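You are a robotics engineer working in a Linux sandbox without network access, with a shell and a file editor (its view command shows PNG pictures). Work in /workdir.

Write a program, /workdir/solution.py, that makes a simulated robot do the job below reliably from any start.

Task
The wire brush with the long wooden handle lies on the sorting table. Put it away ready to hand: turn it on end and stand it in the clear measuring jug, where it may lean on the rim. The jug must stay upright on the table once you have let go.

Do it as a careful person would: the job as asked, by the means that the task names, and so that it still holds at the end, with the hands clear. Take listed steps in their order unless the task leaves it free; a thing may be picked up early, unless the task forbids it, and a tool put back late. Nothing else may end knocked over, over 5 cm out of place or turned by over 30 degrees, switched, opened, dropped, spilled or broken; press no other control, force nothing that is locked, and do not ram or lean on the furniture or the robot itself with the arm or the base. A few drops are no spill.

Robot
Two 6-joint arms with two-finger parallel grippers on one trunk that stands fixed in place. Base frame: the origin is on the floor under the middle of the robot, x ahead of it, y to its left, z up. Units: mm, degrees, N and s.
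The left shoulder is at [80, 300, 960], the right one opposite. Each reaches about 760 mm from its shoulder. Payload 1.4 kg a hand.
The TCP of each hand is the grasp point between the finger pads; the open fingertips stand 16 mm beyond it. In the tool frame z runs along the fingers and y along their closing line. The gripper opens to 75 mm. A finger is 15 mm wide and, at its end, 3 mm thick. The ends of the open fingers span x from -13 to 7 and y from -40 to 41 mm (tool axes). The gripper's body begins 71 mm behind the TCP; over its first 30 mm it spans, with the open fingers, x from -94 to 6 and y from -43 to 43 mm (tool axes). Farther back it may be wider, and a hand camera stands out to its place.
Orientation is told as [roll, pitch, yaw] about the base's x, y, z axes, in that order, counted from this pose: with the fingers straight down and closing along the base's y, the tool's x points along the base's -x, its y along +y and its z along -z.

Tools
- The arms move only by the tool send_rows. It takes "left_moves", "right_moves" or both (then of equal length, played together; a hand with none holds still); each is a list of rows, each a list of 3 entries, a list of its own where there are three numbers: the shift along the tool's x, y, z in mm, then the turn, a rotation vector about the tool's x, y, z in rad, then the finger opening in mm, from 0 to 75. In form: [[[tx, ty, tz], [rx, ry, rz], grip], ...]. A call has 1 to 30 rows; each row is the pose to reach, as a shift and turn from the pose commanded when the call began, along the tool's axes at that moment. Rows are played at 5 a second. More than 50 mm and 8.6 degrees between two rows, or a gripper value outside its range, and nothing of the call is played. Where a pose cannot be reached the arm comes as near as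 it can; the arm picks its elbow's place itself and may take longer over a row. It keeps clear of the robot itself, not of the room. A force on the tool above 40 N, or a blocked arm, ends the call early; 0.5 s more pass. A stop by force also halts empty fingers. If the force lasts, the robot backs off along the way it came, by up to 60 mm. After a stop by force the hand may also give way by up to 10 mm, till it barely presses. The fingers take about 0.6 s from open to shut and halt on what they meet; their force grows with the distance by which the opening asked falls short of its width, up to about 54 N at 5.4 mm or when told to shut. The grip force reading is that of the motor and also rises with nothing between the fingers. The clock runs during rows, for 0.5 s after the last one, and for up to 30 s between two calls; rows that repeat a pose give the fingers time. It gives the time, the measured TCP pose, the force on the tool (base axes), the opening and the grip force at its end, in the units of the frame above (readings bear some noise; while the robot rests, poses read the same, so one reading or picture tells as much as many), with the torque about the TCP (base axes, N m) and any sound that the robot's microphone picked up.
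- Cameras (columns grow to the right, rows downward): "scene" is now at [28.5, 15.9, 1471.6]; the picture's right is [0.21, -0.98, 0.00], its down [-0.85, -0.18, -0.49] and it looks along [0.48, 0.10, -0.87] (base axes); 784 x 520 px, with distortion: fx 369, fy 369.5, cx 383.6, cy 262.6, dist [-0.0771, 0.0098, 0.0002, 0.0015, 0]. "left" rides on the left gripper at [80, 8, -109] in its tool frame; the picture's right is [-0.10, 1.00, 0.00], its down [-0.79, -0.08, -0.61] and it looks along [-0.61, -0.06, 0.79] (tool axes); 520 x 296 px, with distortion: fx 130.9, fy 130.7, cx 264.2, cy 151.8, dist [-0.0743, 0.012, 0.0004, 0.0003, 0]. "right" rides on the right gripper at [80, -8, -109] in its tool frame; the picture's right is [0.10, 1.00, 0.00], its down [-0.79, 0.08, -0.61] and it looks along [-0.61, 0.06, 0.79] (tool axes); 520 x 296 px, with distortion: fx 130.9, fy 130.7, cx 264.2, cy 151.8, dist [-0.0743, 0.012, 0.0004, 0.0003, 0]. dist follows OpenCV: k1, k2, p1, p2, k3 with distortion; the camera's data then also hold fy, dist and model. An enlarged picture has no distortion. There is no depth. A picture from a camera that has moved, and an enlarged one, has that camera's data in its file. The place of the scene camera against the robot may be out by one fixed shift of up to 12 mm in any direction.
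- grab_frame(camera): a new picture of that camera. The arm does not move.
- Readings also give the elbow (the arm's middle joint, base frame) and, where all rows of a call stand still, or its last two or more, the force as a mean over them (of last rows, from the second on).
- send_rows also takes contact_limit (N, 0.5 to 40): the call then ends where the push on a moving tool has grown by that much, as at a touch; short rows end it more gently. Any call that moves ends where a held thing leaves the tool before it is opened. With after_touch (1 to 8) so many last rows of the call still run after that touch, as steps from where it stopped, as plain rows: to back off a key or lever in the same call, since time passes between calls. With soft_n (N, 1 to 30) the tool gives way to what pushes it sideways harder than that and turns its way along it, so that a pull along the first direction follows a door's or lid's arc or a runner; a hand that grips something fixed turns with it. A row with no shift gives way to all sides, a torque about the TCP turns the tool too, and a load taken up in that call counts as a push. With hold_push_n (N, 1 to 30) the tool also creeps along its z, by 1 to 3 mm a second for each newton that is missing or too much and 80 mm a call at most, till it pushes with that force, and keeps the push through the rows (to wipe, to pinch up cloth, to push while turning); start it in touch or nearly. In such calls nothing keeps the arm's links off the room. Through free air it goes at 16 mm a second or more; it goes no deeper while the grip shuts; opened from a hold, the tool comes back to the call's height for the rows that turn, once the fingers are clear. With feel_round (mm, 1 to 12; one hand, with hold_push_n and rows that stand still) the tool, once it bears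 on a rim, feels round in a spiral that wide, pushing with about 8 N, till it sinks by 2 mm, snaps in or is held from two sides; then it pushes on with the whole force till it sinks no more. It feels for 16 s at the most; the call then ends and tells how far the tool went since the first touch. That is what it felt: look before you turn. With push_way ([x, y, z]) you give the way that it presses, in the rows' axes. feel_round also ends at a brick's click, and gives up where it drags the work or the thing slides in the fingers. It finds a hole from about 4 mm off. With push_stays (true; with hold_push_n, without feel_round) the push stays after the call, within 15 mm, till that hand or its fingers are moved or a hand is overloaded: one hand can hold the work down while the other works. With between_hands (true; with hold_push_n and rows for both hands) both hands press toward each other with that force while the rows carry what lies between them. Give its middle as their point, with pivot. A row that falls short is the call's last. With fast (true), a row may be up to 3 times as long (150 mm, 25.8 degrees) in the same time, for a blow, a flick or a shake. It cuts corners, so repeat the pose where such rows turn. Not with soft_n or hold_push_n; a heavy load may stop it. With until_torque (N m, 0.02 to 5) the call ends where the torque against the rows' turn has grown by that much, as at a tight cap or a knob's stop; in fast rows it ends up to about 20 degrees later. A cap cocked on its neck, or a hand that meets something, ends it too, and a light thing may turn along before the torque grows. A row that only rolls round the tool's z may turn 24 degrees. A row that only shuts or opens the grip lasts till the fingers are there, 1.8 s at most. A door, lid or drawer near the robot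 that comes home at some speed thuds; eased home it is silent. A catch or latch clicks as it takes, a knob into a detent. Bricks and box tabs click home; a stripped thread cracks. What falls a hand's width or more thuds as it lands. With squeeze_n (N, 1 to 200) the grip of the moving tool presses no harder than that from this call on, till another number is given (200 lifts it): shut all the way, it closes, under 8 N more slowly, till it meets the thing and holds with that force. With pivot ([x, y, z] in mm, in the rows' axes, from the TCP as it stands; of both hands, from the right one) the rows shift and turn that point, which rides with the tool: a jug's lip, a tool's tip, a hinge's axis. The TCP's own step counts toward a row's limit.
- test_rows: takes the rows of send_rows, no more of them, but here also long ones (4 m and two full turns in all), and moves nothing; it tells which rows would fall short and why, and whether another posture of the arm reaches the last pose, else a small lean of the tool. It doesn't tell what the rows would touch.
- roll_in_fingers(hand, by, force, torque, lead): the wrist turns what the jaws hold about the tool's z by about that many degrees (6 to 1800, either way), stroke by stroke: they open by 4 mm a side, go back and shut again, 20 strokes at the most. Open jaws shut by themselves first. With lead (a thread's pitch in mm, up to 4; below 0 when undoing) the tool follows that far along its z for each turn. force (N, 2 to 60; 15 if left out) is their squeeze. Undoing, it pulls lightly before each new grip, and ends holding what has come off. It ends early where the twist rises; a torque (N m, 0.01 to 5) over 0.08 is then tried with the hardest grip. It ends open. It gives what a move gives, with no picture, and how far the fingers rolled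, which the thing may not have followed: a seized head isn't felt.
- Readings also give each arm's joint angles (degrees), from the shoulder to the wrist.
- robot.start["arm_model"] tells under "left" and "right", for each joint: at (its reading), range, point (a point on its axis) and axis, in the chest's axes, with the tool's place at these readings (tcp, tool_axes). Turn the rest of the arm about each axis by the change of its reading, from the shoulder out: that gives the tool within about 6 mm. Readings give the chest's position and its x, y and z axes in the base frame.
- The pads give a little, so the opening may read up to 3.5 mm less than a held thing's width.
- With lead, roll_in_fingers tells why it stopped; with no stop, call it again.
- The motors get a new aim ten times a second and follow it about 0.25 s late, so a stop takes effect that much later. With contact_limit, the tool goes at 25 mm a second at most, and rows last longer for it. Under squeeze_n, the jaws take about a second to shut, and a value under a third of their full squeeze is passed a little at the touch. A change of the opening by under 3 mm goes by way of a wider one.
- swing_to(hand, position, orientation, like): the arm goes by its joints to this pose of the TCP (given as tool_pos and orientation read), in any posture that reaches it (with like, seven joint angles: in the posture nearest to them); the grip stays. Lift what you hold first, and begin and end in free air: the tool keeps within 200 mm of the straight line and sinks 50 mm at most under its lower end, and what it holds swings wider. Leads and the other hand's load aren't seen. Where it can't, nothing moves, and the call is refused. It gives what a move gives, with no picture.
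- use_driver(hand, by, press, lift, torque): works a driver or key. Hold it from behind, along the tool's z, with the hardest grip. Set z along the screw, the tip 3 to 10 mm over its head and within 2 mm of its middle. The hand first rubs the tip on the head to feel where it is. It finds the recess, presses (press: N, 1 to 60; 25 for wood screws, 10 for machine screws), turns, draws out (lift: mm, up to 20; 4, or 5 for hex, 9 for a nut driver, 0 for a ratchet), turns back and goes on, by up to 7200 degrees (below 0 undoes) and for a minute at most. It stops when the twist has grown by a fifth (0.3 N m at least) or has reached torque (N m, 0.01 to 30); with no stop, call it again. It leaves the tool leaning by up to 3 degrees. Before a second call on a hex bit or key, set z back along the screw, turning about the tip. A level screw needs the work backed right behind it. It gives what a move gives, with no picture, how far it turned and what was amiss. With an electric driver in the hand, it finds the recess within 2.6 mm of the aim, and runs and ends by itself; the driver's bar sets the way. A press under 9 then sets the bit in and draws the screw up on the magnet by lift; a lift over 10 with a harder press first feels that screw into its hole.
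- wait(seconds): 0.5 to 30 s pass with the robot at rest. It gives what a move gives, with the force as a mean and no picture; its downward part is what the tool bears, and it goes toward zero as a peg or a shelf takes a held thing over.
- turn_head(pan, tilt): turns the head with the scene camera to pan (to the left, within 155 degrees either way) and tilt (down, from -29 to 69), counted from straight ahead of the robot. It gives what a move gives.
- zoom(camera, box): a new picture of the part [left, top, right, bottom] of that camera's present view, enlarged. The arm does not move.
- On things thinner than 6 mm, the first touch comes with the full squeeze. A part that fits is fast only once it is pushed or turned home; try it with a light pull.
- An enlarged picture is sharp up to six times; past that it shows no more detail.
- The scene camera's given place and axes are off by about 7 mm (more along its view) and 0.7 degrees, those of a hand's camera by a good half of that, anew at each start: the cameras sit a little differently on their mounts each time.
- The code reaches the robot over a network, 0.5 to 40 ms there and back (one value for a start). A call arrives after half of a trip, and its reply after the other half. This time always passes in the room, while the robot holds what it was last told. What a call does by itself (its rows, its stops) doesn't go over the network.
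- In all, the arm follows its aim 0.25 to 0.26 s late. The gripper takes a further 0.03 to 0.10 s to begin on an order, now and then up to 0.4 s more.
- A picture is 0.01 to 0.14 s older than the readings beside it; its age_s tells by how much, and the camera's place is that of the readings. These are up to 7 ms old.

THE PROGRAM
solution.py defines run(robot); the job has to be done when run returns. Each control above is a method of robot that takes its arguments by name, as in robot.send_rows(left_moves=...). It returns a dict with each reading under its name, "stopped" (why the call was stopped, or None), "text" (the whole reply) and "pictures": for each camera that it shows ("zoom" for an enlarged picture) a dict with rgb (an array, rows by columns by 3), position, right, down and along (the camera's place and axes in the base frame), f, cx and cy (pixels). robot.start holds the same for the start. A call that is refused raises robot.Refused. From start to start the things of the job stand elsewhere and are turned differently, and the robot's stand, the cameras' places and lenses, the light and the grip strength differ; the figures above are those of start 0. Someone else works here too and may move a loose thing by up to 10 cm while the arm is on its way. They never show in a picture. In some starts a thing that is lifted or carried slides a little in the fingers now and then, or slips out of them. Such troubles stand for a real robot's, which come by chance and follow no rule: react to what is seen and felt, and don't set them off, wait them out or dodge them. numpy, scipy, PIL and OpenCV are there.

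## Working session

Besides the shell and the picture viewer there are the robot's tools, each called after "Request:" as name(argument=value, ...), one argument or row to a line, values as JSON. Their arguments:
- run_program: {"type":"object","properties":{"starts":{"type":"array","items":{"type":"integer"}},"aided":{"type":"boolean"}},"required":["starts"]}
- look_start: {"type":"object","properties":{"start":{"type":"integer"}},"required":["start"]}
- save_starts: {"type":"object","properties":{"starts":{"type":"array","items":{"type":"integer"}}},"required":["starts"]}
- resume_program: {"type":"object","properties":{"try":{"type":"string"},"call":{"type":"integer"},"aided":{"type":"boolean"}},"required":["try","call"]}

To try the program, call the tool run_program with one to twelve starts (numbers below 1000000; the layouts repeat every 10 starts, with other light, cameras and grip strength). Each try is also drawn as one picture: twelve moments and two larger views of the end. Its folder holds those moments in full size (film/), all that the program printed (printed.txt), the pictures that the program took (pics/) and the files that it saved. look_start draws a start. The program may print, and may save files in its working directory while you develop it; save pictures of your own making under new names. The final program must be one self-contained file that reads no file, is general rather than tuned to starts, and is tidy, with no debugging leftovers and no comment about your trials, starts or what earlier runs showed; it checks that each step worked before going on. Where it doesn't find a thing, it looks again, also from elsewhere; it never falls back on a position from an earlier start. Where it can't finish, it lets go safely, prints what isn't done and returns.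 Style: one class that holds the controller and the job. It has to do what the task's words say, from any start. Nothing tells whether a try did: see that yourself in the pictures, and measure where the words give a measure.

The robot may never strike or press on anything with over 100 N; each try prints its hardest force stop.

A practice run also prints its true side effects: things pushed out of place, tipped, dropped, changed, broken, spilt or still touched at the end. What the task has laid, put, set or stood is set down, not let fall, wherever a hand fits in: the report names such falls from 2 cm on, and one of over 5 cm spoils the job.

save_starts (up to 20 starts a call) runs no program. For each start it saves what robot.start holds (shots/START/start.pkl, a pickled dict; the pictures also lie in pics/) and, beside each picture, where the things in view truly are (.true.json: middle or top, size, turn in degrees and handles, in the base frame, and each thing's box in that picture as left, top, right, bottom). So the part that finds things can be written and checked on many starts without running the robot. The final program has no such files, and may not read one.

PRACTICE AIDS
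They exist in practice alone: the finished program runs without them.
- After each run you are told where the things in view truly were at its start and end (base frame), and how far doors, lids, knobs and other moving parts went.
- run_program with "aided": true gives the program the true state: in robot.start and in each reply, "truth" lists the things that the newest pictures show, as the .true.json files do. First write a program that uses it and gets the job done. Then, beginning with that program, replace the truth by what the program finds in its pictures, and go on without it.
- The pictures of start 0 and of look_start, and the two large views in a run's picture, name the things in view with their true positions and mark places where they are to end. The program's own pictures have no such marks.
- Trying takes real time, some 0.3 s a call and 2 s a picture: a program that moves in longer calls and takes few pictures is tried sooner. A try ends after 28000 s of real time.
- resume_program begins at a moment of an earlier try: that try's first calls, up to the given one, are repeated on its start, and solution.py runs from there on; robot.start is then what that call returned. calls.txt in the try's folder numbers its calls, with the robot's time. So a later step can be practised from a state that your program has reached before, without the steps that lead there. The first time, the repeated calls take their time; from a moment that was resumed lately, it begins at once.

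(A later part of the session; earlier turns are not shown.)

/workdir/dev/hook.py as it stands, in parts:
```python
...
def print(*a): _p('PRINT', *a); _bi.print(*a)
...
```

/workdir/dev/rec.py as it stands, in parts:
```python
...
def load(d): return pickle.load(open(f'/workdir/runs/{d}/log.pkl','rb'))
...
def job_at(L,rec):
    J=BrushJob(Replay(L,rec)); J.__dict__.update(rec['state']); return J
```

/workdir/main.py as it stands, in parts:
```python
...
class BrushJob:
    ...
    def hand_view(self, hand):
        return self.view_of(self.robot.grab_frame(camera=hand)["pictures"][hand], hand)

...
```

```bash
cd /workdir && sed -n 760,1100p main.py; cat dev/hook.py; cat dev/sl.sh; cat dev/build.sh
```

```text
            cost[able] = (shortfall(spare[able], 14, 2) + shortfall(room, 35, 15)
                          + (lean[able] / 10) ** 2 + NO_WAY * (room < 0)
                          + 3 * self.hidden_share(hand, joints[0, able], brushes[able]))
        return tools, cost

    def hidden_share(self, hand, joints, brushes):
        """How much of the brush's head and the jug's rim the arm hides from the scene camera."""
        eye = self.scene["position"] + self.scene_shift
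        angle = np.radians(np.arange(0, 360, 45))
        rim = to_base(self.jug, vec(JUG_RIM * np.cos(angle), JUG_RIM * np.sin(angle), JUG_HEIGHT))
        head = to_base(brushes, vec(np.linspace(0, 133, 8), 0, 0))
        rays = unit(np.concatenate([head, np.broadcast_to(rim, head.shape)], 1) - eye)
        _, centres, radii = arm_at(hand, joints, 22)
        aside = norm(np.cross(rays[:, :, None], (centres - eye)[:, None]), axis=-1) - radii
        return np.clip(1 - aside.min(-1) / 30, 0, 1).mean(-1)

    def reach_cost(self, hand, tools):
        """The cost of taking or leaving the brush on the table with the tool at each pose."""
        joints = np.array([joints_for(hand, backed(tools, distance)) for distance in (0, 55)])
        spare = slack(joints).min(0)
        cost = np.full(spare.shape, NO_WAY)
        able = spare > 0
        if able.any():
            from_jug, from_rest = np.min(self.room(hand, joints[:, able]), 1)
            cost[able] = (shortfall(spare[able], 10, -1) + 2 * shortfall(from_jug, 45, 15)
                          + 2 * shortfall(from_rest, 20, 8))
        for failed in self.failed:
            cost += 0.4 * np.exp(-(norm(place_of(tools) - place_of(failed), axis=-1) / 25) ** 2)
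        return cost

    def grasps(self, stations, tilts, rolls=(0,)):
        """Tool poses over a level brush, how it then lies in the tool, and the cost of each.

        The tool stands at a station along the brush, points toward its head by the tilt, leans
        sideways by the roll, and has its camera toward the one end or the other.
        """
        station, tilt, roll, facing = np.array(list(product(stations, tilts, rolls, (0, 180)))).T
        depth = max(-6, 16 - self.rest[0])
        aside = 13 * np.sin(np.radians(self.rest[1])) * (station > BRISTLE_BOX[0, 0])
        square = (pose(vec(station, aside, depth), vec(0, -tilt, 0))
                  @ pose(turn=vec(0, 0, facing)) @ FINGERS_DOWN)
        held = inv(square) @ pose(turn=(self.rest[1], 0, 0))
        cost = ((roll / 14) ** 2 + (tilt / 80) ** 2 + (aside / 20) ** 2
                + shortfall(-np.abs(station), -70, -105))
        return pose(turn=vec(roll, 0, 0)) @ square, held, cost

    def standing_grasps(self, hand, stations):
        """Grasps of the handle with which this hand can stand the brush in the jug."""
        grasps, helds, cost = self.grasps(stations, (-8, 0, 10, 20, 30, 40))
        cost += ((grasps[:, 0, 3] + 70) / 50) ** 2
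        cost += shortfall(grasps[:, 0, 2], 0.35, -0.25)
        cost += [self.stand_options(hand, held)[1].min() for held in helds]
        return grasps[cost < NO_WAY], cost[cost < NO_WAY]

    def handy_spots(self):
        """Free level poses for the brush, and the cost of going on from each or from near it."""
        grid = vec(*np.meshgrid(range(260, 760, 30), range(-510, 511, 30), range(0, 360, 15)))
        levels = on_table(grid, self.rest[0])
        balls = to_base(levels, BRUSH_BALLS[:, :3])
        inside = self.lookup(self.free_map, balls)
        inside = np.minimum(inside[..., 4:].min(-1), inside.min(-1) + 30)
        from_jug = self.room_for(balls, BRUSH_BALLS[:, 3])[0].min(-1)
        free = (inside > 45) & (from_jug > 30)
        direct = np.full(free.shape, 20.0)
        for hand in SIDE:
            for grasp, cost in zip(*self.standing_grasps(hand, (-70,))):
                cost = cost + self.reach_cost(hand, levels[free] @ grasp)
                direct[free] = np.minimum(direct[free], cost)
        nearby = ndimage.uniform_filter(np.minimum(direct, 2), 3, mode="wrap")
        onward = (direct + nearby) / 2 + shortfall(inside, 150, 45) + shortfall(from_jug, 100, 30)
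        return levels[free], onward[free]

    def best_spot(self, hand, grasp, start, levels, onward):
        """The best tool pose for laying the brush down, coming from start, and its cost."""
        tools = levels @ grasp
        way = norm(joints_for(hand, tools) - joints_for(hand, start), axis=-1)
        cost = onward + self.reach_cost(hand, tools) + way / 400
        return (tools[cost.argmin()], cost.min()) if len(cost) else (start, NO_WAY)

    def choose_grasp(self, level):
        """The hand, its grasp, and whether that grasp serves to stand the brush in the jug."""
        plans = []
        for hand in SIDE:
            grasps, cost = self.standing_grasps(hand, (-55, -70, -85))
            cost = cost + self.reach_cost(hand, level @ grasps)
            plans += [(each, hand, grasp, True) for each, grasp in zip(cost, grasps)]
        detour = 1.0 + self.regrasps
        if min((plan[0] for plan in plans), default=NO_WAY) > detour + 0.3:
            levels, onward = self.handy_spots()
            good = np.argsort(onward)[:1200]
            grasps, _, awkward = self.grasps((100, 70, 40, -40, -70, -100), range(-50, 51, 10),
                                             (0, -12, 12, -25, 25, -38, 38))
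            awkward += ((grasps[:, 0, 3] - BRUSH_BALANCE[0, 0]) / 180) ** 2
            for hand in SIDE:
                cost = awkward + self.reach_cost(hand, level @ grasps)
                for k in np.argsort(cost)[:min(40, np.sum(cost < NO_WAY))]:
                    _, later = self.best_spot(hand, grasps[k], level @ grasps[k],
                                              levels[good], onward[good])
                    plans.append((detour + cost[k] + later, hand, grasps[k], False))
        cost, *plan = min(plans, key=lambda plan: plan[0], default=(NO_WAY,))
        if cost >= NO_WAY:
            raise RuntimeError("the brush is out of reach")
        return plan

    # The job

    def survey(self):
        """Finds the jug and returns the lying brush's pose, or None if it stands in the jug."""
        self.shift_scene(-self.scene_shift)
        missing = "jug"
        for number, (pan, tilt) in enumerate(HEAD_VIEWS):
            overview = self.overview(pan, tilt)
            if number == 0:
                self.map_table(overview)
            jug = self.find_jug(overview)
            if jug is None:
                continue
            self.jug, missing = jug, "brush"
            standing = self.find_standing_brush()[1] if self.hand else 0
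            if standing > BRUSH_SEEN and self.jug_filled:
                return None
            brush, rest, lying = self.find_lying_brush(overview)
            if standing > max(0.5, lying - 0.1 * self.jug_filled):
                return None
            if lying > BRUSH_SEEN - 0.04 * number:
                self.rest, self.jug_filled = rest, False
                return brush
        raise RuntimeError(f"the {missing} is not to be seen")

    def home_in(self, hand, goal, held, gain=1.0):
        """The goal of the hand, corrected by where its camera shows the brush."""
        seen = self.brush_below(hand, goal @ held)
        if seen is not None:
            shift = (place_of(seen @ inv(held)) - place_of(goal)) * [1, 1, 0]
            twist = heading_of(seen @ inv(goal @ held))
            if norm(shift) < 55 and abs(twist) < 12:
                turned = pose(turn=(0, 0, gain * twist)) @ pose(-place_of(goal)) @ goal
                return pose(place_of(goal) + gain * shift) @ turned
        raise RuntimeError("the brush is no longer where it was")

    def pick(self, hand, brush, planned):
        """Comes down on the brush in steps, guided by the hand's camera, and lifts it."""
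        self.hand, held = hand, inv(planned) @ brush
        self.failed.append(planned)
        self.travel(hand, raised(backed(planned, 55), 95))
        goal = self.home_in(hand, planned, held, 0.6)
        self.line(hand, raised(backed(goal, 55), 95))
        for _ in range(3):
            jug = place_of(self.jug)
            if self.track_jug(self.close_up(jug + 75 * UP, 230)):
                if norm(place_of(self.jug) - jug) > 15:
                    raise RuntimeError("the jug is no longer where it was")
            self.steer(hand, backed(goal, 55), 10)
            before, goal = goal, self.home_in(hand, goal, held)
            if norm(place_of(goal) - place_of(planned)) > 50:
                raise RuntimeError("the brush is no longer where it was")
            if norm(place_of(goal) - place_of(before)) < 12:
                break
        _, match, share = np.ravel(brush_match(self.close_up(place_of(brush), 170), brush[None], 3))
        if match > 0.6 and share > 0.15:
            self.shift_scene(0.6 * (place_of(goal) - place_of(planned)))
        if self.room(hand, nearest_joints(hand, goal))[0] < 0:
            raise RuntimeError("the jug is in the hand's way")
        if self.steer(hand, goal, 4) > 12:
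            raise RuntimeError("the fingers do not get down beside the brush")
        self.set_fingers(hand, 0.0)
        if not 8 < self.gap(hand) < 44:
            raise RuntimeError("the fingers missed the brush")
        self.held = held
        self.line(hand, backed(self.aim[hand], 65))
        self.failed.clear()
        self.check_grasp()

    def check_grasp(self):
        """Notes how the brush now lies in the fingers."""
        brush = self.brush_in_fingers()
        if brush is not None:
            self.held = inv(self.tool(self.hand)) @ brush

    def lay_down(self):
        """Lays the held brush on free table, where its handle can be taken well."""
        hand = self.hand
        grasp = pose(turn=(self.rest[1], 0, 0)) @ inv(self.held)
        goal, cost = self.best_spot(hand, grasp, self.aim[hand], *self.handy_spots())
        if cost >= NO_WAY:
            raise RuntimeError("there is no free spot for the brush")
        self.travel(hand, backed(goal, 70))
        self.line(hand, raised(goal, 15))
        self.touch_down(hand, 30)
        self.held = None
        self.regrasps += 1
        self.set_fingers(hand, OPEN)

    def look_at_load(self):
        """Finds the jug and the held brush in one picture; returns its pose there in the tool."""
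        self.check_grasp()
        view = self.close_up(place_of(self.jug) + 190 * UP, 260)
        brush = self.brush_in_hand(view)
        if not self.track_jug(view) or brush is None:
            raise RuntimeError("the brush is not to be seen over the jug")
        tool = self.tool(self.hand)
        shift = (place_of(tool) - place_of(brush @ inv(self.held))) * [1, 1, 0]
        self.shift_scene(shift)
        return inv(tool) @ pose(shift) @ brush

    def over_floor(self, load):
        """The load's foot, and the part that will meet the rim, counted from the jug's floor."""
        points = BRUSH_FOOT - [[0, 0, 0], [JUG_HEIGHT, 0, 0]]
        floor = place_of(self.jug) + JUG_FLOOR * UP
        return to_base(self.tool(self.hand) @ load, points) - floor

    def align_over_jug(self):
        """Turns the brush on end over the jug's middle; returns its pose in the tool."""
        hand, load = self.hand, self.held
        for _ in range(7):
            tools, cost = self.stand_options(hand, load)
            way = norm(joints_for(hand, tools) - joints_for(hand, self.tool(hand)), axis=-1)
            best = np.argmin(cost + np.sqrt(way) / 8)
            if cost[best] >= NO_WAY:
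                raise RuntimeError("the jug is out of reach with this grasp")
            if way[best] > 20:
                self.travel(hand, raised(tools[best], 15))
            else:
                self.steer(hand, tools[best], 15)
            load = self.look_at_load()
            offsets = self.over_floor(load)[:, :2]
            if norm(offsets, axis=1).max() < 19 and norm(offsets.mean(0)) < 8:
                return load
        raise RuntimeError("the brush does not come to rest over the jug")

    def lower_into_jug(self):
        """Lowers the brush into the jug; if it does not go in, lifts it again and says so."""
        load = self.align_over_jug()
        above = self.aim[self.hand]
        self.line(self.hand, raised(above, 30 - self.over_floor(load)[0, 2]))
        self.track_jug(self.close_up(place_of(self.jug) + 75 * UP, 230))
        foot = self.over_floor(load)[0]
        inside = foot[2] < 70 and norm(foot[:2]) < JUG_BASE
        if not inside:
            self.line(self.hand, above)
        return inside

    def stand_in_jug(self):
        """Sets the brush on the jug's floor, lets go and draws the hand back."""
        hand = self.hand
        if not any(self.lower_into_jug() for _ in range(3)):
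            raise RuntimeError("the brush does not go into the jug")
        self.touch_down(hand, 70)
        self.held, self.jug_filled = None, True
        self.set_fingers(hand, OPEN)
        self.line(hand, raised(self.aim[hand], 20) @ pose((0, 0, -40)), 8)
        self.line(hand, raised(self.aim[hand], 110))

    def clear_hands(self):
        """Lays down what is held and takes both arms out of the way."""
        if self.held is not None:
            self.lay_down()
        for hand in SIDE:
            self.park(hand)

    def attempt(self):
        """Looks at the table and does the next part of the job; tells whether none was left."""
        self.clear_hands()
        brush = self.survey()
        if brush is None:
            return True
        level = brush @ pose(turn=(-self.rest[1], 0, 0))
        hand, grasp, serves = self.choose_grasp(level)
        self.pick(hand, brush, level @ grasp)
        if serves:
            self.stand_in_jug()
        return False

    def run(self):
        for step in [self.attempt] * ATTEMPTS + [self.clear_hands] * 2:
            try:
                if step():
                    print("Done: the brush stands in the upright jug.")
                    return
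            except (RuntimeError, self.robot.Refused) as trouble:
                print(f"Setback: {trouble}.")
        print("Not done: the brush was not seen standing in the jug.")


def run(robot):
    BrushJob(robot).run()


# ---- development hook (not part of the final program)
import pickle as _pk, time as _time, traceback as _tb, builtins as _bi
np.set_printoptions(precision=1, suppress=True, linewidth=200)
_LOG = []; _TXT = []; _T = {}; _REC = []
def _p(*a): _TXT.append(' '.join(str(x) for x in a))
def print(*a): _p('PRINT', *a); _bi.print(*a)
def _tb_frame():
    b = _T.get('wire brush')
    if not b: return None
    return np.array(b['centre']), np.array(b['handles'][0]), b['yaw'], b['tilt'], b['foot_top_z']
def _berr(F):
    t = _tb_frame()
    if F is None or t is None: return 'n/a' if F is not None else None
    c, h = to_base(F, np.array([[0, 0, -13.], [-76, 0, 0]]))
    return f'err c {c - t[0]} h {h - t[1]}'
def _jerr(F):
    j = _T.get('measuring jug')
    if F is None or not j: return 'n/a' if F is not None else None
    a = np.radians(j['yaw']); c = np.array(j['centre'][:2]) - 14 * np.array([np.cos(a), np.sin(a)])
    return f'err {F[:2, 3] - c} yaw {(heading_of(F) - j["yaw"] + 180) % 360 - 180:.0f}'
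class _Rob:
    def __init__(s, r):
        s.r = r; s.start = r.start; s.Refused = r.Refused; s.n = 0; s.last = {}; s.note(r.start)
    def note(s, o):
        msg = ''
        for t in o.get('truth') or []:
            if t['name'] in ('wire brush', 'measuring jug'):
                _T[t['name']] = t; k = (t['centre'], t['yaw'], t['tilt'], t['foot_top_z'][0])
                if s.last.get(t['name']) != k: msg += f' {t["name"].split()[1].upper()} {np.array(k[0]).astype(int)} y{k[1]:.0f} t{k[2]} z{k[3]:.0f}'
                s.last[t['name']] = k
        return msg
    def __getattr__(s, name):
        def f(**kw):
            s.n += 1
            o = getattr(s.r, name)(**kw)
            msg = s.note(o)
            _LOG.append((name, kw, {k: v for k, v in o.items() if k != 'truth'}, dict(_T)))
            if name in ('send_rows', 'swing_to', 'wait'):
                h = 'left' if 'left_moves' in kw else kw.get('hand', 'right')
                ex = {k: v for k, v in o.items() if not k.startswith(('left_', 'right_', 'chest', 'head')) and 'allow' not in k and k not in ('t', 'text', 'truth', 'pictures') and v}
                _p(f'  #{s.n} t{o["t"]} {h[0]} n{len(kw.get(h + "_moves", []))} {np.array(o[h + "_tool_pos"]).astype(int)} F{np.array(o[h + "_force"]).astype(int)} g{o[h + "_finger_gap"]}{msg}', ex or '')
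            elif msg: _p(f'  #{s.n} {name}{msg}')
            return o
        return f
def _wrap(name, show, rec=False):
    old = getattr(BrushJob, name, None)
    if old is None: return
    def f(self, *a, **k):
        if show is None: _p(name); return old(self, *a, **k)
        st = {k: (dict(v) if isinstance(v, dict) else v) for k, v in self.__dict__.items() if k != 'robot'}
        n0 = len(_LOG); t0 = _time.process_time(); o = old(self, *a, **k)
        _p(f'{name} #{self.robot.n} ({_time.process_time() - t0:.1f}s)', show(self, o, a))
        if rec: _REC.append(dict(name=name, state=st, args=[{k: v for k, v in x.items() if k != 'layers'} if isinstance(x, dict) else x for x in a], calls=(n0, len(_LOG)), out=o, truth=dict(_T)))
        return o
    setattr(BrushJob, name, f)
_LAST = {}
def _spy(name):
    old = globals()[name]
    def f(view, frames, *a, **k):
        o = old(view, frames, *a, **k)
        if len(frames) == 1: _LAST.setdefault(name, []).append(tuple(round(float(x[0]), 2) for x in o))
        return o
    globals()[name] = f
_spy('brush_match'); _spy('jug_match')
def _sc(n, k=3): return sorted(_LAST.pop(n, []), reverse=True)[:k]
_wrap('find_jug', lambda s, o, a: f'{_jerr(o)} {_sc("jug_match")}', True)
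_wrap('track_jug', lambda s, o, a: f'{o} {s.jug[:2, 3]} {_jerr(s.jug)} {_sc("jug_match")}', True)
_wrap('find_lying_brush', lambda s, o, a: f'{o[0][:2, 3]} {heading_of(o[0]):.0f} {_berr(o[0])} {o[1]} {[x[0] for x in _sc("brush_match", 4)]}', True)
_wrap('find_standing_brush', lambda s, o, a: f'{_berr(o[0])} {o[1]:.2f}', True)
_wrap('brush_below', lambda s, o, a: f'{_berr(o)} {_sc("brush_match")}', True)
_wrap('brush_in_hand', lambda s, o, a: f'{_berr(o)} {_sc("brush_match")} nominal {_berr(s.tool(s.hand) @ s.held)}', True)
_wrap('brush_in_fingers', lambda s, o, a: f'{None if o is None else (inv(o) @ s.tool(s.hand))[:3, 3]} turn {None if o is None else turn_of(inv(s.tool(s.hand) @ s.held) @ o)} was {inv(s.held)[:3, 3]} {_berr(o)} {_LAST.pop("brush_match")[-1]}', True)
_wrap('choose_grasp', lambda s, o, a: f'{o[0]} at {o[1][:3, 3]} z {o[1][:3, 2] * 10} x {o[1][:3, 0] * 10} serves {o[-1]} q {joints_for(o[0], a[0] @ o[1])} room {np.array(s.room(o[0], joints_for(o[0], a[0] @ o[1])))}', True)
for _n in ('pick', 'lay_down', 'stand_in_jug', 'survey'): _wrap(_n, None)
def run(robot):
    try:
        BrushJob(_Rob(robot)).run()
    except Exception:
        print(_tb.format_exc()[-900:])
    finally:
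        open('log.txt', 'w').write('\n'.join(_TXT) + '\n')
        _pk.dump(dict(start={k: v for k, v in robot.start.items()}, calls=_LOG, rec=_REC), open('log.pkl', 'wb'))
_wrap('travel', lambda s, o, a: '', True)
# short log: drop the routine jug lines
grep -v "^track_jug.*True\|^find_jug\|^find_standing\|^survey\|^travel" /workdir/runs/$1/log.txt | sed 's/  */ /g; s/\[ /[/g; s/ ([0-9.]*s)//' | cut -c1-${2:-150}
cat /workdir/main.py /workdir/dev/hook.py $1 > /workdir/solution.py
```

```bash
cd /workdir && sh dev/build.sh && wc -l solution.py
```

```text
1130 solution.py
```

Request:
run_program(
  starts=[40,41,42,43,44,47,49,46],
  aided=true,
)

```text
start 40: the program ran to its end; ended at 373 s after 196 calls; force stops 0; side effects: none; picture: runs/008_start40/film.png
truly, at the start (base frame, mm): wire brush middle [711.0, -139.0, 740.0], turned -5.0 degrees; measuring jug middle [493.0, -4.0, 792.0], turned 86.0 degrees; buckle middle [419.0, 491.0, 744.0], turned -90.0 degrees; buckle middle [490.0, 486.0, 745.0], turned 72.0 degrees; buckle middle [383.0, 525.0, 751.0], turned -37.0 degrees; buckle middle [447.0, 525.0, 754.0], turned -46.0 degrees; buckle middle [323.0, 531.0, 740.0], turned -49.0 degrees; buckle middle [529.0, 524.0, 745.0], turned 98.0 degrees; buckle middle [355.0, 566.0, 762.0], turned 111.0 degrees; buckle middle [570.0, 494.0, 739.0], turned 106.0 degrees; buckle middle [492.0, 553.0, 752.0], turned 17.0 degrees; buckle middle [419.0, 613.0, 775.0], turned 80.0 degrees; buckle middle [598.0, 528.0, 745.0], turned 173.0 degrees; buckle middle [548.0, 570.0, 746.0], turned 158.0 degrees; buckle middle [322.0, 604.0, 757.0], turned 17.0 degrees; buckle middle [472.0, 609.0, 769.0], turned -75.0 degrees
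truly, at the end (base frame, mm): wire brush middle [409.0, 183.0, 740.0], turned 42.0 degrees; measuring jug middle [493.0, -4.0, 792.0], turned 86.0 degrees; buckle middle [350.0, 571.0, 754.0], turned 118.0 degrees; buckle middle [321.0, 530.0, 738.0], turned -54.0 degrees; buckle middle [385.0, 521.0, 747.0], turned -41.0 degrees; buckle middle [322.0, 607.0, 754.0], turned 19.0 degrees; buckle middle [361.0, 617.0, 761.0], turned 50.0 degrees; buckle middle [325.0, 646.0, 762.0], turned -34.0 degrees; buckle middle [424.0, 491.0, 738.0], turned -91.0 degrees; buckle middle [420.0, 608.0, 769.0], turned 85.0 degrees; buckle middle [446.0, 525.0, 752.0], turned -49.0 degrees; buckle middle [384.0, 662.0, 774.0], turned 19.0 degrees; buckle middle [249.0, 640.0, 741.0], turned -138.0 degrees; buckle middle [326.0, 692.0, 778.0], turned -135.0 degrees; buckle middle [282.0, 691.0, 764.0], turned 170.0 degrees; buckle middle [473.0, 611.0, 764.0], turned -78.0 degrees
Setback: the brush is no longer where it was.
Setback: the brush is no longer where it was.
Setback: the brush is no longer where it was.
Setback: the brush is no longer where it was.
Setback: the brush is no longer where it was.
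Setback: the brush is no longer where it was.
Setback: the brush is no longer where it was.
Setback: the brush is no longer where it was.
Setback: the brush is no longer where it was.
Setback: the brush is no longer where it was.
Setback: the brush is no longer where it was.
Setback: the brush is no longer where it was.
Not done: the brush was not seen standing in the jug.

start 41: the program ran to its end; ended at 58 s after 35 calls; force stops 0; side effects: none; picture: runs/008_start41/film.png
truly, at the start (base frame, mm): wire brush middle [555.0, -162.0, 740.0], turned 51.0 degrees; measuring jug middle [442.0, -48.0, 792.0], turned -36.0 degrees; buckle middle [419.0, 421.0, 744.0], turned -90.0 degrees; buckle middle [383.0, 454.0, 751.0], turned -37.0 degrees; buckle middle [490.0, 415.0, 745.0], turned 72.0 degrees; buckle middle [447.0, 454.0, 754.0], turned -46.0 degrees; buckle middle [323.0, 460.0, 740.0], turned -49.0 degrees; buckle middle [355.0, 495.0, 762.0], turned 111.0 degrees; buckle middle [492.0, 482.0, 752.0], turned 17.0 degrees; buckle middle [529.0, 453.0, 745.0], turned 98.0 degrees; buckle middle [422.0, 512.0, 746.0], turned 57.0 degrees; buckle middle [570.0, 423.0, 739.0], turned 106.0 degrees; buckle middle [419.0, 542.0, 775.0], turned 80.0 degrees; buckle middle [322.0, 534.0, 757.0], turned 17.0 degrees; buckle middle [362.0, 549.0, 773.0], turned 43.0 degrees; buckle middle [472.0, 538.0, 769.0], turned -75.0 degrees
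truly, at the end (base frame, mm): wire brush middle [456.0, -65.0, 854.0], turned 121.0 degrees; measuring jug middle [442.0, -48.0, 792.0], turned -36.0 degrees; buckle middle [362.0, 549.0, 773.0], turned 43.0 degrees; buckle middle [332.0, 620.0, 791.0], turned -129.0 degrees; buckle middle [355.0, 495.0, 762.0], turned 111.0 degrees; buckle middle [322.0, 534.0, 757.0], turned 17.0 degrees; buckle middle [322.0, 578.0, 767.0], turned -32.0 degrees; buckle middle [382.0, 590.0, 784.0], turned 6.0 degrees; buckle middle [286.0, 621.0, 772.0], turned 179.0 degrees; buckle middle [419.0, 542.0, 775.0], turned 80.0 degrees; buckle middle [323.0, 460.0, 740.0], turned -49.0 degrees; buckle middle [249.0, 570.0, 746.0], turned -134.0 degrees; buckle middle [383.0, 454.0, 751.0], turned -37.0 degrees; buckle middle [350.0, 665.0, 800.0], turned 155.0 degrees; buckle middle [431.0, 615.0, 790.0], turned -70.0 degrees; buckle middle [401.0, 553.0, 750.0], turned 126.0 degrees
Done: the brush stands in the upright jug.

start 42: the program ran to its end; ended at 66 s after 46 calls; force stops 0; side effects: none; picture: runs/008_start42/film.png
truly, at the start (base frame, mm): wire brush middle [613.0, -255.0, 740.0], turned 58.0 degrees; measuring jug middle [372.0, -33.0, 792.0], turned -167.0 degrees; buckle middle [419.0, 421.0, 744.0], turned -90.0 degrees; buckle middle [383.0, 454.0, 751.0], turned -37.0 degrees; buckle middle [490.0, 415.0, 745.0], turned 72.0 degrees; buckle middle [447.0, 454.0, 754.0], turned -46.0 degrees; buckle middle [323.0, 460.0, 740.0], turned -49.0 degrees; buckle middle [355.0, 495.0, 762.0], turned 111.0 degrees; buckle middle [492.0, 482.0, 752.0], turned 17.0 degrees; buckle middle [529.0, 453.0, 745.0], turned 98.0 degrees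; buckle middle [422.0, 512.0, 746.0], turned 57.0 degrees; buckle middle [570.0, 423.0, 739.0], turned 106.0 degrees; buckle middle [419.0, 542.0, 775.0], turned 80.0 degrees; buckle middle [322.0, 534.0, 757.0], turned 17.0 degrees; buckle middle [362.0, 549.0, 773.0], turned 43.0 degrees; buckle middle [472.0, 538.0, 769.0], turned -75.0 degrees
truly, at the end (base frame, mm): wire brush middle [397.0, -21.0, 856.0], turned -129.0 degrees; measuring jug middle [372.0, -33.0, 792.0], turned -167.0 degrees; buckle middle [362.0, 549.0, 773.0], turned 43.0 degrees; buckle middle [355.0, 495.0, 762.0], turned 111.0 degrees; buckle middle [332.0, 620.0, 791.0], turned -129.0 degrees; buckle middle [322.0, 534.0, 757.0], turned 17.0 degrees; buckle middle [322.0, 578.0, 767.0], turned -32.0 degrees; buckle middle [382.0, 590.0, 784.0], turned 6.0 degrees; buckle middle [286.0, 621.0, 772.0], turned 179.0 degrees; buckle middle [323.0, 460.0, 740.0], turned -49.0 degrees; buckle middle [419.0, 542.0, 775.0], turned 80.0 degrees; buckle middle [249.0, 570.0, 746.0], turned -134.0 degrees; buckle middle [383.0, 454.0, 751.0], turned -37.0 degrees; buckle middle [350.0, 665.0, 800.0], turned 155.0 degrees; buckle middle [401.0, 553.0, 750.0], turned 126.0 degrees; buckle middle [431.0, 615.0, 790.0], turned -70.0 degrees
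Done: the brush stands in the upright jug.

start 43: the program ran to its end; ended at 65 s after 40 calls; force stops 0; side effects: none; picture: runs/008_start43/film.png
truly, at the start (base frame, mm): wire brush middle [471.0, -171.0, 740.0], turned -41.0 degrees; measuring jug middle [348.0, 105.0, 792.0], turned 114.0 degrees; buckle middle [419.0, 486.0, 745.0], turned 72.0 degrees; buckle middle [348.0, 491.0, 744.0], turned -90.0 degrees; buckle middle [376.0, 525.0, 754.0], turned -46.0 degrees; buckle middle [499.0, 494.0, 739.0], turned 106.0 degrees; buckle middle [458.0, 524.0, 745.0], turned 98.0 degrees; buckle middle [313.0, 525.0, 751.0], turned -37.0 degrees; buckle middle [421.0, 553.0, 752.0], turned 17.0 degrees; buckle middle [527.0, 528.0, 745.0], turned 173.0 degrees; buckle middle [252.0, 531.0, 740.0], turned -49.0 degrees; buckle middle [477.0, 570.0, 746.0], turned 158.0 degrees; buckle middle [284.0, 566.0, 762.0], turned 111.0 degrees; buckle middle [351.0, 583.0, 746.0], turned 57.0 degrees; buckle middle [401.0, 609.0, 769.0], turned -75.0 degrees; buckle middle [458.0, 598.0, 755.0], turned -111.0 degrees
truly, at the end (base frame, mm): wire brush middle [318.0, 76.0, 855.0], turned 16.0 degrees; measuring jug middle [348.0, 105.0, 792.0], turned 114.0 degrees; buckle middle [284.0, 566.0, 762.0], turned 111.0 degrees; buckle middle [313.0, 525.0, 751.0], turned -37.0 degrees; buckle middle [291.0, 620.0, 773.0], turned 43.0 degrees; buckle middle [348.0, 491.0, 744.0], turned -90.0 degrees; buckle middle [348.0, 613.0, 775.0], turned 80.0 degrees; buckle middle [376.0, 525.0, 754.0], turned -46.0 degrees; buckle middle [252.0, 531.0, 740.0], turned -49.0 degrees; buckle middle [251.0, 604.0, 757.0], turned 17.0 degrees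; buckle middle [311.0, 661.0, 784.0], turned 6.0 degrees; buckle middle [351.0, 583.0, 746.0], turned 57.0 degrees; buckle middle [401.0, 609.0, 769.0], turned -75.0 degrees; buckle middle [282.0, 591.0, 736.0], turned 53.0 degrees; buckle middle [330.0, 624.0, 750.0], turned 126.0 degrees; buckle middle [421.0, 553.0, 752.0], turned 17.0 degrees
Done: the brush stands in the upright jug.

start 44: the program ran to its end; ended at 104 s after 65 calls; force stops 0; side effects: none; picture: runs/008_start44/film.png
truly, at the start (base frame, mm): wire brush middle [610.0, -91.0, 740.0], turned -138.0 degrees; measuring jug middle [441.0, 99.0, 792.0], turned 121.0 degrees; buckle middle [419.0, 491.0, 744.0], turned -90.0 degrees; buckle middle [490.0, 486.0, 745.0], turned 72.0 degrees; buckle middle [383.0, 525.0, 751.0], turned -37.0 degrees; buckle middle [447.0, 525.0, 754.0], turned -46.0 degrees; buckle middle [323.0, 531.0, 740.0], turned -49.0 degrees; buckle middle [529.0, 524.0, 745.0], turned 98.0 degrees; buckle middle [355.0, 566.0, 762.0], turned 111.0 degrees; buckle middle [570.0, 494.0, 739.0], turned 106.0 degrees; buckle middle [492.0, 553.0, 752.0], turned 17.0 degrees; buckle middle [419.0, 613.0, 775.0], turned 80.0 degrees; buckle middle [598.0, 528.0, 745.0], turned 173.0 degrees; buckle middle [322.0, 604.0, 757.0], turned 17.0 degrees; buckle middle [548.0, 570.0, 746.0], turned 158.0 degrees; buckle middle [472.0, 609.0, 769.0], turned -75.0 degrees
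truly, at the end (base frame, mm): wire brush middle [463.0, 123.0, 852.0], turned -114.0 degrees; measuring jug middle [441.0, 99.0, 792.0], turned 121.0 degrees; buckle middle [351.0, 569.0, 756.0], turned 108.0 degrees; buckle middle [323.0, 530.0, 738.0], turned -50.0 degrees; buckle middle [384.0, 522.0, 748.0], turned -37.0 degrees; buckle middle [322.0, 606.0, 755.0], turned 23.0 degrees; buckle middle [360.0, 619.0, 762.0], turned 56.0 degrees; buckle middle [323.0, 648.0, 763.0], turned -28.0 degrees; buckle middle [424.0, 491.0, 738.0], turned -86.0 degrees; buckle middle [420.0, 609.0, 769.0], turned 80.0 degrees; buckle middle [446.0, 525.0, 752.0], turned -47.0 degrees; buckle middle [382.0, 662.0, 775.0], turned 10.0 degrees; buckle middle [249.0, 640.0, 742.0], turned -135.0 degrees; buckle middle [328.0, 694.0, 779.0], turned -138.0 degrees; buckle middle [285.0, 691.0, 766.0], turned 174.0 degrees; buckle middle [474.0, 611.0, 764.0], turned -81.0 degrees
Done: the brush stands in the upright jug.

start 47: the program ran to its end; ended at 104 s after 68 calls; force stops 0; side effects: none; picture: runs/008_start47/film.png
truly, at the start (base frame, mm): wire brush middle [604.0, 14.0, 740.0], turned 150.0 degrees; measuring jug middle [503.0, -71.0, 792.0], turned 133.0 degrees; buckle middle [419.0, 562.0, 744.0], turned -90.0 degrees; buckle middle [490.0, 556.0, 745.0], turned 72.0 degrees; buckle middle [383.0, 596.0, 751.0], turned -37.0 degrees; buckle middle [447.0, 595.0, 754.0], turned -46.0 degrees; buckle middle [323.0, 601.0, 740.0], turned -49.0 degrees; buckle middle [570.0, 564.0, 739.0], turned 106.0 degrees; buckle middle [529.0, 595.0, 745.0], turned 98.0 degrees; buckle middle [492.0, 624.0, 752.0], turned 17.0 degrees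; buckle middle [355.0, 637.0, 762.0], turned 111.0 degrees; buckle middle [598.0, 598.0, 745.0], turned 173.0 degrees; buckle middle [548.0, 640.0, 746.0], turned 158.0 degrees; buckle middle [419.0, 684.0, 775.0], turned 80.0 degrees; buckle middle [322.0, 675.0, 757.0], turned 17.0 degrees; buckle middle [472.0, 679.0, 769.0], turned -75.0 degrees
truly, at the end (base frame, mm): wire brush middle [549.0, -85.0, 855.0], turned -158.0 degrees; measuring jug middle [503.0, -71.0, 792.0], turned 133.0 degrees; buckle middle [384.0, 593.0, 748.0], turned -37.0 degrees; buckle middle [323.0, 601.0, 738.0], turned -50.0 degrees; buckle middle [351.0, 640.0, 756.0], turned 108.0 degrees; buckle middle [424.0, 562.0, 737.0], turned -86.0 degrees; buckle middle [446.0, 596.0, 752.0], turned -47.0 degrees; buckle middle [322.0, 676.0, 754.0], turned 22.0 degrees; buckle middle [360.0, 690.0, 762.0], turned 56.0 degrees; buckle middle [420.0, 679.0, 769.0], turned 81.0 degrees; buckle middle [490.0, 558.0, 740.0], turned 65.0 degrees; buckle middle [323.0, 719.0, 763.0], turned -29.0 degrees; buckle middle [382.0, 732.0, 775.0], turned 11.0 degrees; buckle middle [491.0, 621.0, 748.0], turned 26.0 degrees; buckle middle [249.0, 711.0, 742.0], turned -135.0 degrees; buckle middle [474.0, 682.0, 764.0], turned -81.0 degrees
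Done: the brush stands in the upright jug.

start 49: the program ran to its end; ended at 129 s after 74 calls; force stops 0; side effects: none; picture: runs/008_start49/film.png
truly, at the start (base frame, mm): wire brush middle [646.0, -1.0, 740.0], turned 150.0 degrees; measuring jug middle [511.0, -87.0, 792.0], turned -71.0 degrees; buckle middle [384.0, 527.0, 744.0], turned -90.0 degrees; buckle middle [455.0, 521.0, 745.0], turned 72.0 degrees; buckle middle [411.0, 560.0, 754.0], turned -46.0 degrees; buckle middle [348.0, 560.0, 751.0], turned -37.0 degrees; buckle middle [534.0, 529.0, 739.0], turned 106.0 degrees; buckle middle [494.0, 559.0, 745.0], turned 98.0 degrees; buckle middle [456.0, 588.0, 752.0], turned 17.0 degrees; buckle middle [287.0, 566.0, 740.0], turned -49.0 degrees; buckle middle [320.0, 601.0, 762.0], turned 111.0 degrees; buckle middle [562.0, 563.0, 745.0], turned 173.0 degrees; buckle middle [512.0, 605.0, 746.0], turned 158.0 degrees; buckle middle [437.0, 644.0, 769.0], turned -75.0 degrees; buckle middle [383.0, 648.0, 775.0], turned 80.0 degrees; buckle middle [317.0, 626.0, 736.0], turned 53.0 degrees
truly, at the end (base frame, mm): wire brush middle [506.0, -79.0, 856.0], turned 97.0 degrees; measuring jug middle [511.0, -87.0, 792.0], turned -71.0 degrees; buckle middle [349.0, 557.0, 748.0], turned -38.0 degrees; buckle middle [316.0, 604.0, 756.0], turned 108.0 degrees; buckle middle [287.0, 566.0, 738.0], turned -50.0 degrees; buckle middle [389.0, 527.0, 737.0], turned -87.0 degrees; buckle middle [411.0, 560.0, 752.0], turned -47.0 degrees; buckle middle [286.0, 641.0, 754.0], turned 22.0 degrees; buckle middle [325.0, 655.0, 762.0], turned 56.0 degrees; buckle middle [384.0, 644.0, 769.0], turned 81.0 degrees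; buckle middle [454.0, 523.0, 740.0], turned 64.0 degrees; buckle middle [288.0, 683.0, 763.0], turned -28.0 degrees; buckle middle [346.0, 697.0, 775.0], turned 11.0 degrees; buckle middle [456.0, 586.0, 748.0], turned 26.0 degrees; buckle middle [438.0, 646.0, 764.0], turned -81.0 degrees; buckle middle [293.0, 729.0, 779.0], turned -139.0 degrees
Setback: the brush is no longer where it was.
Done: the brush stands in the upright jug.

start 46: the program ran to its end; ended at 119 s after 72 calls; force stops 0; side effects: none; picture: runs/008_start46/film.png
truly, at the start (base frame, mm): wire brush middle [571.0, -167.0, 740.0], turned -162.0 degrees; measuring jug middle [564.0, 152.0, 792.0], turned 42.0 degrees
truly, at the end (base frame, mm): wire brush middle [550.0, 149.0, 856.0], turned -101.0 degrees; measuring jug middle [564.0, 152.0, 792.0], turned 42.0 degrees
Setback: the brush is no longer where it was.
Done: the brush stands in the upright jug.
```

```bash
cd /workdir && sh dev/sl.sh 008_start40 190 | head -70
```

```text
 #1 t3.9 l n13 [291 479 1030] F[4 2 3] g72.2 
 #2 t7.6 r n13 [290 -478 1030] F[3 -1 0] g72.2 
find_lying_brush #6 [718.7 -149.3] -4 err c [7.7 -10.3 0. ] h [6.9 -11.8 0. ] (33.0, 0.0) [0.86, 0.56, 0.54, 0.53]
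choose_grasp #6 right at [-40. 1.2 -5.9] z [6.4 1.6 -7.5] x [-7.7 1.3 -6.3] serves False q [13.2 72.5 50.8 15.3 -2.3 20.9] room [27.5 21.3]
pick
 #7 t18.1 r n25 [679 -157 899] F[-15 -4 -2] g72.2 
brush_below #8 err c [20.3 8.4 1.8] h [19.2 7. -0.6] [(0.66, 0.7, 0.82)]
 #9 t19.5 r n3 [672 -149 885] F[-1 0 0] g72.2 
 #11 t22.0 r n8 [687 -144 812] F[-6 -2 1] g72.2 
 #12 t23.1 r n3 [684 -146 794] F[2 0 0] g72.2 
brush_below #13 err c [21.4 2.6 3.1] h [20.2 0.2 0.7] [(0.63, 0.64, 1.0)]
 #15 t25.2 r n6 [692 -132 755] F[-4 -2 1] g72.2 
 #16 t26.3 r n3 [693 -133 752] F[-6 -1 3] g72.2 
 #17 t27.4 r n3 [692 -132 751] F[-11 -2 5] g72.2 
 #18 t29.1 r n4 [696 -131 749] F[1 0 2] g22.6 BRUSH [714 -139 740] y-4 t1 z718 
 #19 t31.1 r n7 [681 -146 786] F[0 1 -3] g22.6 BRUSH [697 -149 773] y-3 t4 z744 
brush_in_fingers #20 [-19.5 7.7 -11.8] turn [-3.9 -1.3 -0.3] was [-40. 1.2 -5.9] err c [3.4 -6.8 12.5] h [2.8 -4.8 8.9] (0.65, 0.8, 0.34)
lay_down
 #21 t36.5 r n16 [616 0 943] F[4 2 0] g22.6 BRUSH [638 1 930] y18 t9 z892 
 #22 t40.0 r n15 [401 154 804] F[0 0 0] g22.6 BRUSH [423 154 791] y45 t6 z759 
 #23 t41.7 r n6 [392 171 760] F[2 1 0] g22.6 BRUSH [416 171 747] y45 t5 z720 
 #24 t42.9 r n3 [395 175 755] F[-2 -3 3] g22.6 BRUSH [418 176 743] y45 t4 z720 
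 #25 t44.0 r n3 [397 178 752] F[-3 -5 3] g22.6 BRUSH [421 179 741] y45 t4 z718 
 #26 t45.1 r n3 [397 179 753] F[0 0 0] g22.6 
 #27 t46.8 r n4 [389 186 758] F[0 1 3] g71.4 BRUSH [421 180 740] y45 t0 z719 
 #28 t49.0 r n8 [407 152 819] F[-1 0 -2] g71.4 
 #29 t54.4 r n20 [537 -138 1095] F[0 0 0] g71.4 
 #30 t58.7 r n19 [290 -479 1032] F[4 -1 2] g71.4 
find_lying_brush #34 [425. 166.2] 45 err c [4. -13.8 0. ] h [4.5 -13.7 1. ] (33.0, 0.0) [0.87, 0.55, 0.49, 0.46]
choose_grasp #34 left at [-70. 0. -6.] z [3.4 0. -9.4] x [9.4 -0. 3.4] serves True q [-45.8 41.4 113.2 25.7 20. 89. ] room [65.6 24.5]
pick
 #35 t68.6 l n29 [374 116 896] F[-4 6 0] g72.2 
brush_below #36 err c [0.2 -10. -7.2] h [6.1 -14.7 -5.1] [(0.6, 0.6, 1.0)]
 #37 t69.9 l n3 [374 117 895] F[-3 2 -1] g72.2 
track_jug #38 False [499.6 -29.1] err [7.6 -11.2] yaw 1 [(0.37, 0.0, 0.0), (0.33, 0.21, 0.49), (0.31, 0.37, 0.59)]
 #39 t72.5 l n8 [377 114 803] F[-1 1 1] g72.2 
brush_below #40 None [(0.49, 0.5, 0.82)]
PRINT Setback: the brush is no longer where it was.
 #41 t74.3 l n5 [376 116 847] F[0 0 -2] g72.2 
 #42 t81.5 l n29 [289 480 1029] F[1 0 1] g72.2 
find_lying_brush #46 [425. 166.2] 45 err c [4. -13.8 0. ] h [4.5 -13.8 1. ] (33.0, 0.0) [0.87, 0.55, 0.49, 0.46]
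choose_grasp #46 left at [-55. 0. -6.] z [3.4 0. -9.4] x [9.4 -0. 3.4] serves True q [-43.3 41.3 113.5 24.7 20. 91.5] room [58.5 24.5]
pick
 #47 t91.2 l n29 [384 126 896] F[0 1 2] g72.2 
brush_below #48 None [(0.51, 0.51, 1.0)]
PRINT Setback: the brush is no longer where it was.
 #49 t98.6 l n29 [289 479 1028] F[0 0 -2] g72.2 
find_lying_brush #53 [425.1 166.2] 45 err c [4.1 -13.8 0. ] h [4.5 -13.7 1. ] (33.0, 0.0) [0.87, 0.55, 0.48, 0.45]
choose_grasp #53 left at [-85. 0. -6.] z [3.4 0. -9.4] x [9.4 -0. 3.4] serves True q [-48.2 41.7 112.7 26.8 20. 86.4] room [75.1 24.5]
pick
 #54 t108.0 l n29 [363 105 895] F[-3 6 0] g72.2 
brush_below #55 err c [-2.2 -11.4 -6.8] h [3.4 -15.9 -5.2] [(0.59, 0.59, 1.0)]
 #56 t109.5 l n3 [363 104 895] F[-3 5 0] g72.2 
track_jug #57 False [499.7 -29.4] err [7.6 -11.5] yaw 0 [(0.32, 0.38, 0.04), (0.31, 0.28, 0.59), (0.25, 0.26, 0.24)]
 #58 t112.1 l n8 [366 102 804] F[0 0 0] g72.2 
brush_below #59 None [(0.51, 0.55, 0.64)]
PRINT Setback: the brush is no longer where it was.
 #60 t113.9 l n5 [365 104 846] F[0 0 -1] g72.2 
 #61 t121.2 l n29 [289 479 1027] F[0 0 -3] g72.2 
find_lying_brush #65 [425.1 166.3] 45 err c [4.1 -13.7 0. ] h [4.5 -13.7 1. ] (33.0, 0.0) [0.87, 0.55, 0.49, 0.46]
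choose_grasp #65 left at [-55. 0. -6.] z [3.4 0. -9.4] x [9.4 -0. 3.4] serves True q [-43.3 41.3 113.5 24.6 20. 91.6] room [57.8 24.5]
pick
 #66 t130.5 l n29 [386 127 898] F[-2 3 1] g72.2 
brush_below #67 err c [1.8 -10.4 -9.2] h [7.4 -14.8 -7.2] [(0.58, 0.58, 1.0)]
 #68 t131.8 l n3 [386 128 896] F[-2 4 0] g72.2 
track_jug #69 False [499.5 -29.5] err [7.5 -11.6] yaw 1 [(0.33, 0.33, 0.48), (0.33, 0.1, 0.22), (0.31, 0.39, 0.35)]
 #70 t134.3 l n8 [387 125 802] F[0 1 2] g72.2 
brush_below #71 None [(0.5, 0.5, 0.91)]
PRINT Setback: the brush is no longer where it was.
 #72 t136.1 l n5 [385 127 846] F[0 0 -2] g72.2 
```

```bash
cd /workdir && cat dev/rec.py; cat dev/v_below.py
```

```text
import sys; sys.path.insert(0,'/workdir')
from main import *
import main, pickle
np.set_printoptions(precision=1,suppress=True,linewidth=190)
def load(d): return pickle.load(open(f'/workdir/runs/{d}/log.pkl','rb'))
def true_brush(T):
    b=T.get('wire brush')
    if not b: return None
    c=np.array(b['centre']); h=np.array(b['handles'][0])
    return c,h,b
def draw(view,F,img,col):
    st=np.linspace(-125,125,26); hw=np.interp(st,[-115,-9,16],[12,10,15])
    P=np.vstack([vec(st,hw,0),vec(st,-hw,0)[::-1]])
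    s=img.shape[1]/view['rgb'].shape[1]
    cv2.polylines(img,[np.int32(project(view,to_base(F,P))*s)],True,col,1)
class Replay:
    Refused=KeyError
    def __init__(s,L,rec): s.calls=L['calls'][rec['calls'][0]:rec['calls'][1]]; s.start=L['start']; s.i=0
    def __getattr__(s,n):
        def f(**k):
            c=s.calls[min(s.i,len(s.calls)-1)]; s.i+=1; return c[2]
        return f
def job_at(L,rec):
    J=BrushJob(Replay(L,rec)); J.__dict__.update(rec['state']); return J
from rec import *
ims=[]
for d in sys.argv[1:]:
    L=load(d)
    for r in L['rec']:
        if r['name']=='brush_below':
            h=r['args'][0]; p=L['calls'][r['calls'][0]][2]['pictures'][h]
            im=p['rgb'].copy()
            draw(p,r['args'][1],im,(0,0,255))
            if r['out'] is not None: draw(p,r['out'],im,(0,255,0))
            cv2.putText(im,f'{d} #{r["calls"][1]}',(130,15),0,.45,(255,255,0)); ims.append(im[:,110:410])
while len(ims)%5: ims.append(0*ims[0])
cv2.imwrite('/tmp/v.png',np.vstack([np.hstack(ims[i:i+5]) for i in range(0,len(ims),5)])[...,::-1])
```

```bash
cd /workdir/dev && python -W ignore v_below.py 008_start40 && python - <<'E'
import cv2
im=cv2.imread('/tmp/v.png'); cv2.imwrite('/tmp/v.png',im[:592])
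E
```

```text
(no output)
```

View /tmp/v.png

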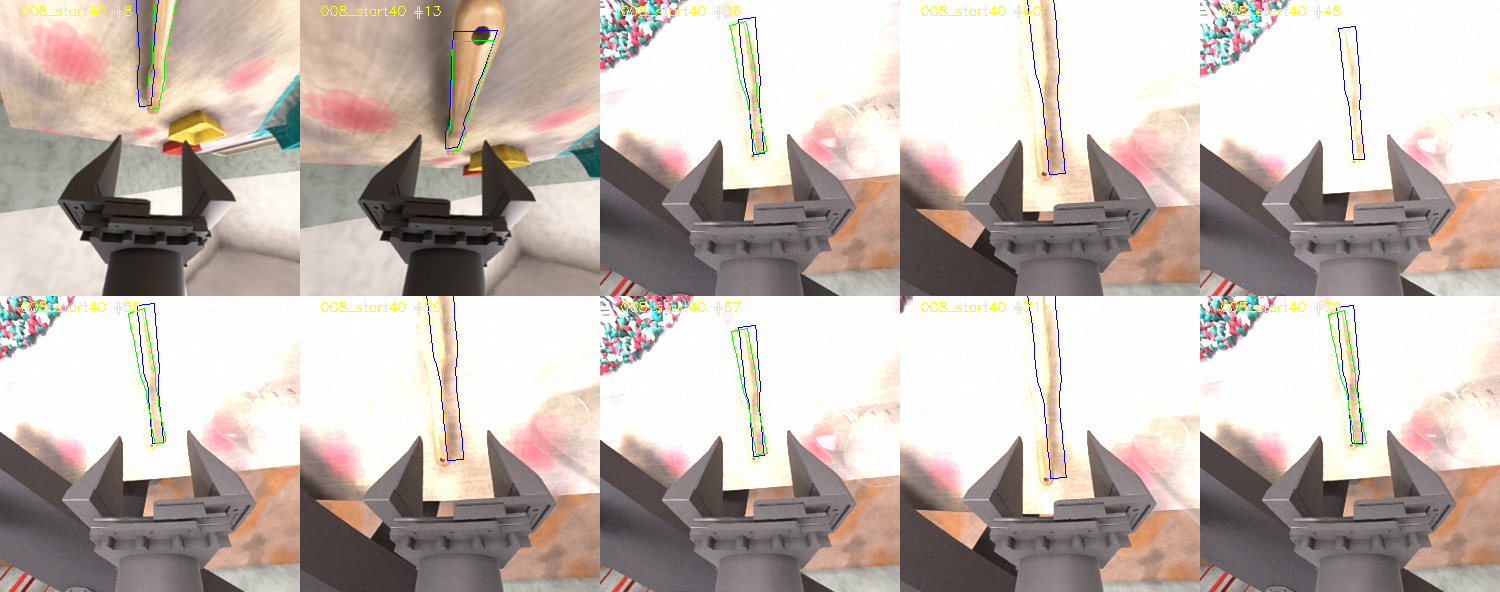

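```bash
cd /workdir/dev && cat > /tmp/a.py <<'E'
from rec import *
L=load('008_start40')
R=[r for r in L['rec'] if r['name']=='brush_below']
ims=[]
for r in (R[2],R[3]):
    J=job_at(L,r); v=J.hand_view(r['args'][0])
    im=v['rgb'][:200,160:360]
    lay=v['layers'][:200,160:360]
    f=lambda a:cv2.resize(a,None,fx=2.4,fy=2.4,interpolation=cv2.INTER_NEAREST)
    g=lambda a:f(np.dstack([np.clip(a,0,255).astype(np.uint8)]*3))
    ims.append(np.hstack([f(im),f(np.clip(255-(255-im.astype(int))*3,0,255).astype(np.uint8)),g(lay[...,1]*800+64)]))
cv2.imwrite('/tmp/v.png',np.vstack(ims)[...,::-1])
print(v['rgb'][120,235:280:2]); print(v['rgb'][40,230:275:2].T)
import glob,os
for d in sorted(glob.glob('/workdir/runs/00[5-8]*')):
    L=load(os.path.basename(d))
    out=[]
    for c in L['calls']:
        for k,p in c[2].get('pictures',{}).items():
            if k in('left','right'): out.append(f"{k[0]}{(p['rgb'][:140,160:360].max(2)>=254).mean():.1f}/{p['rgb'].mean():.0f}")
    print(os.path.basename(d),' '.join(out[:12]))
E
PYTHONPATH=. python -W ignore /tmp/a.py
```

```text
Traceback (most recent call last):
  File "/tmp/a.py", line 1, in <module>
    from rec import *
  File "/workdir/dev/rec.py", line 2, in <module>
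    from main import *
  File "/workdir/main.py", line 10, in <module>
    import cv2
ModuleNotFoundError: No module named 'cv2'
```

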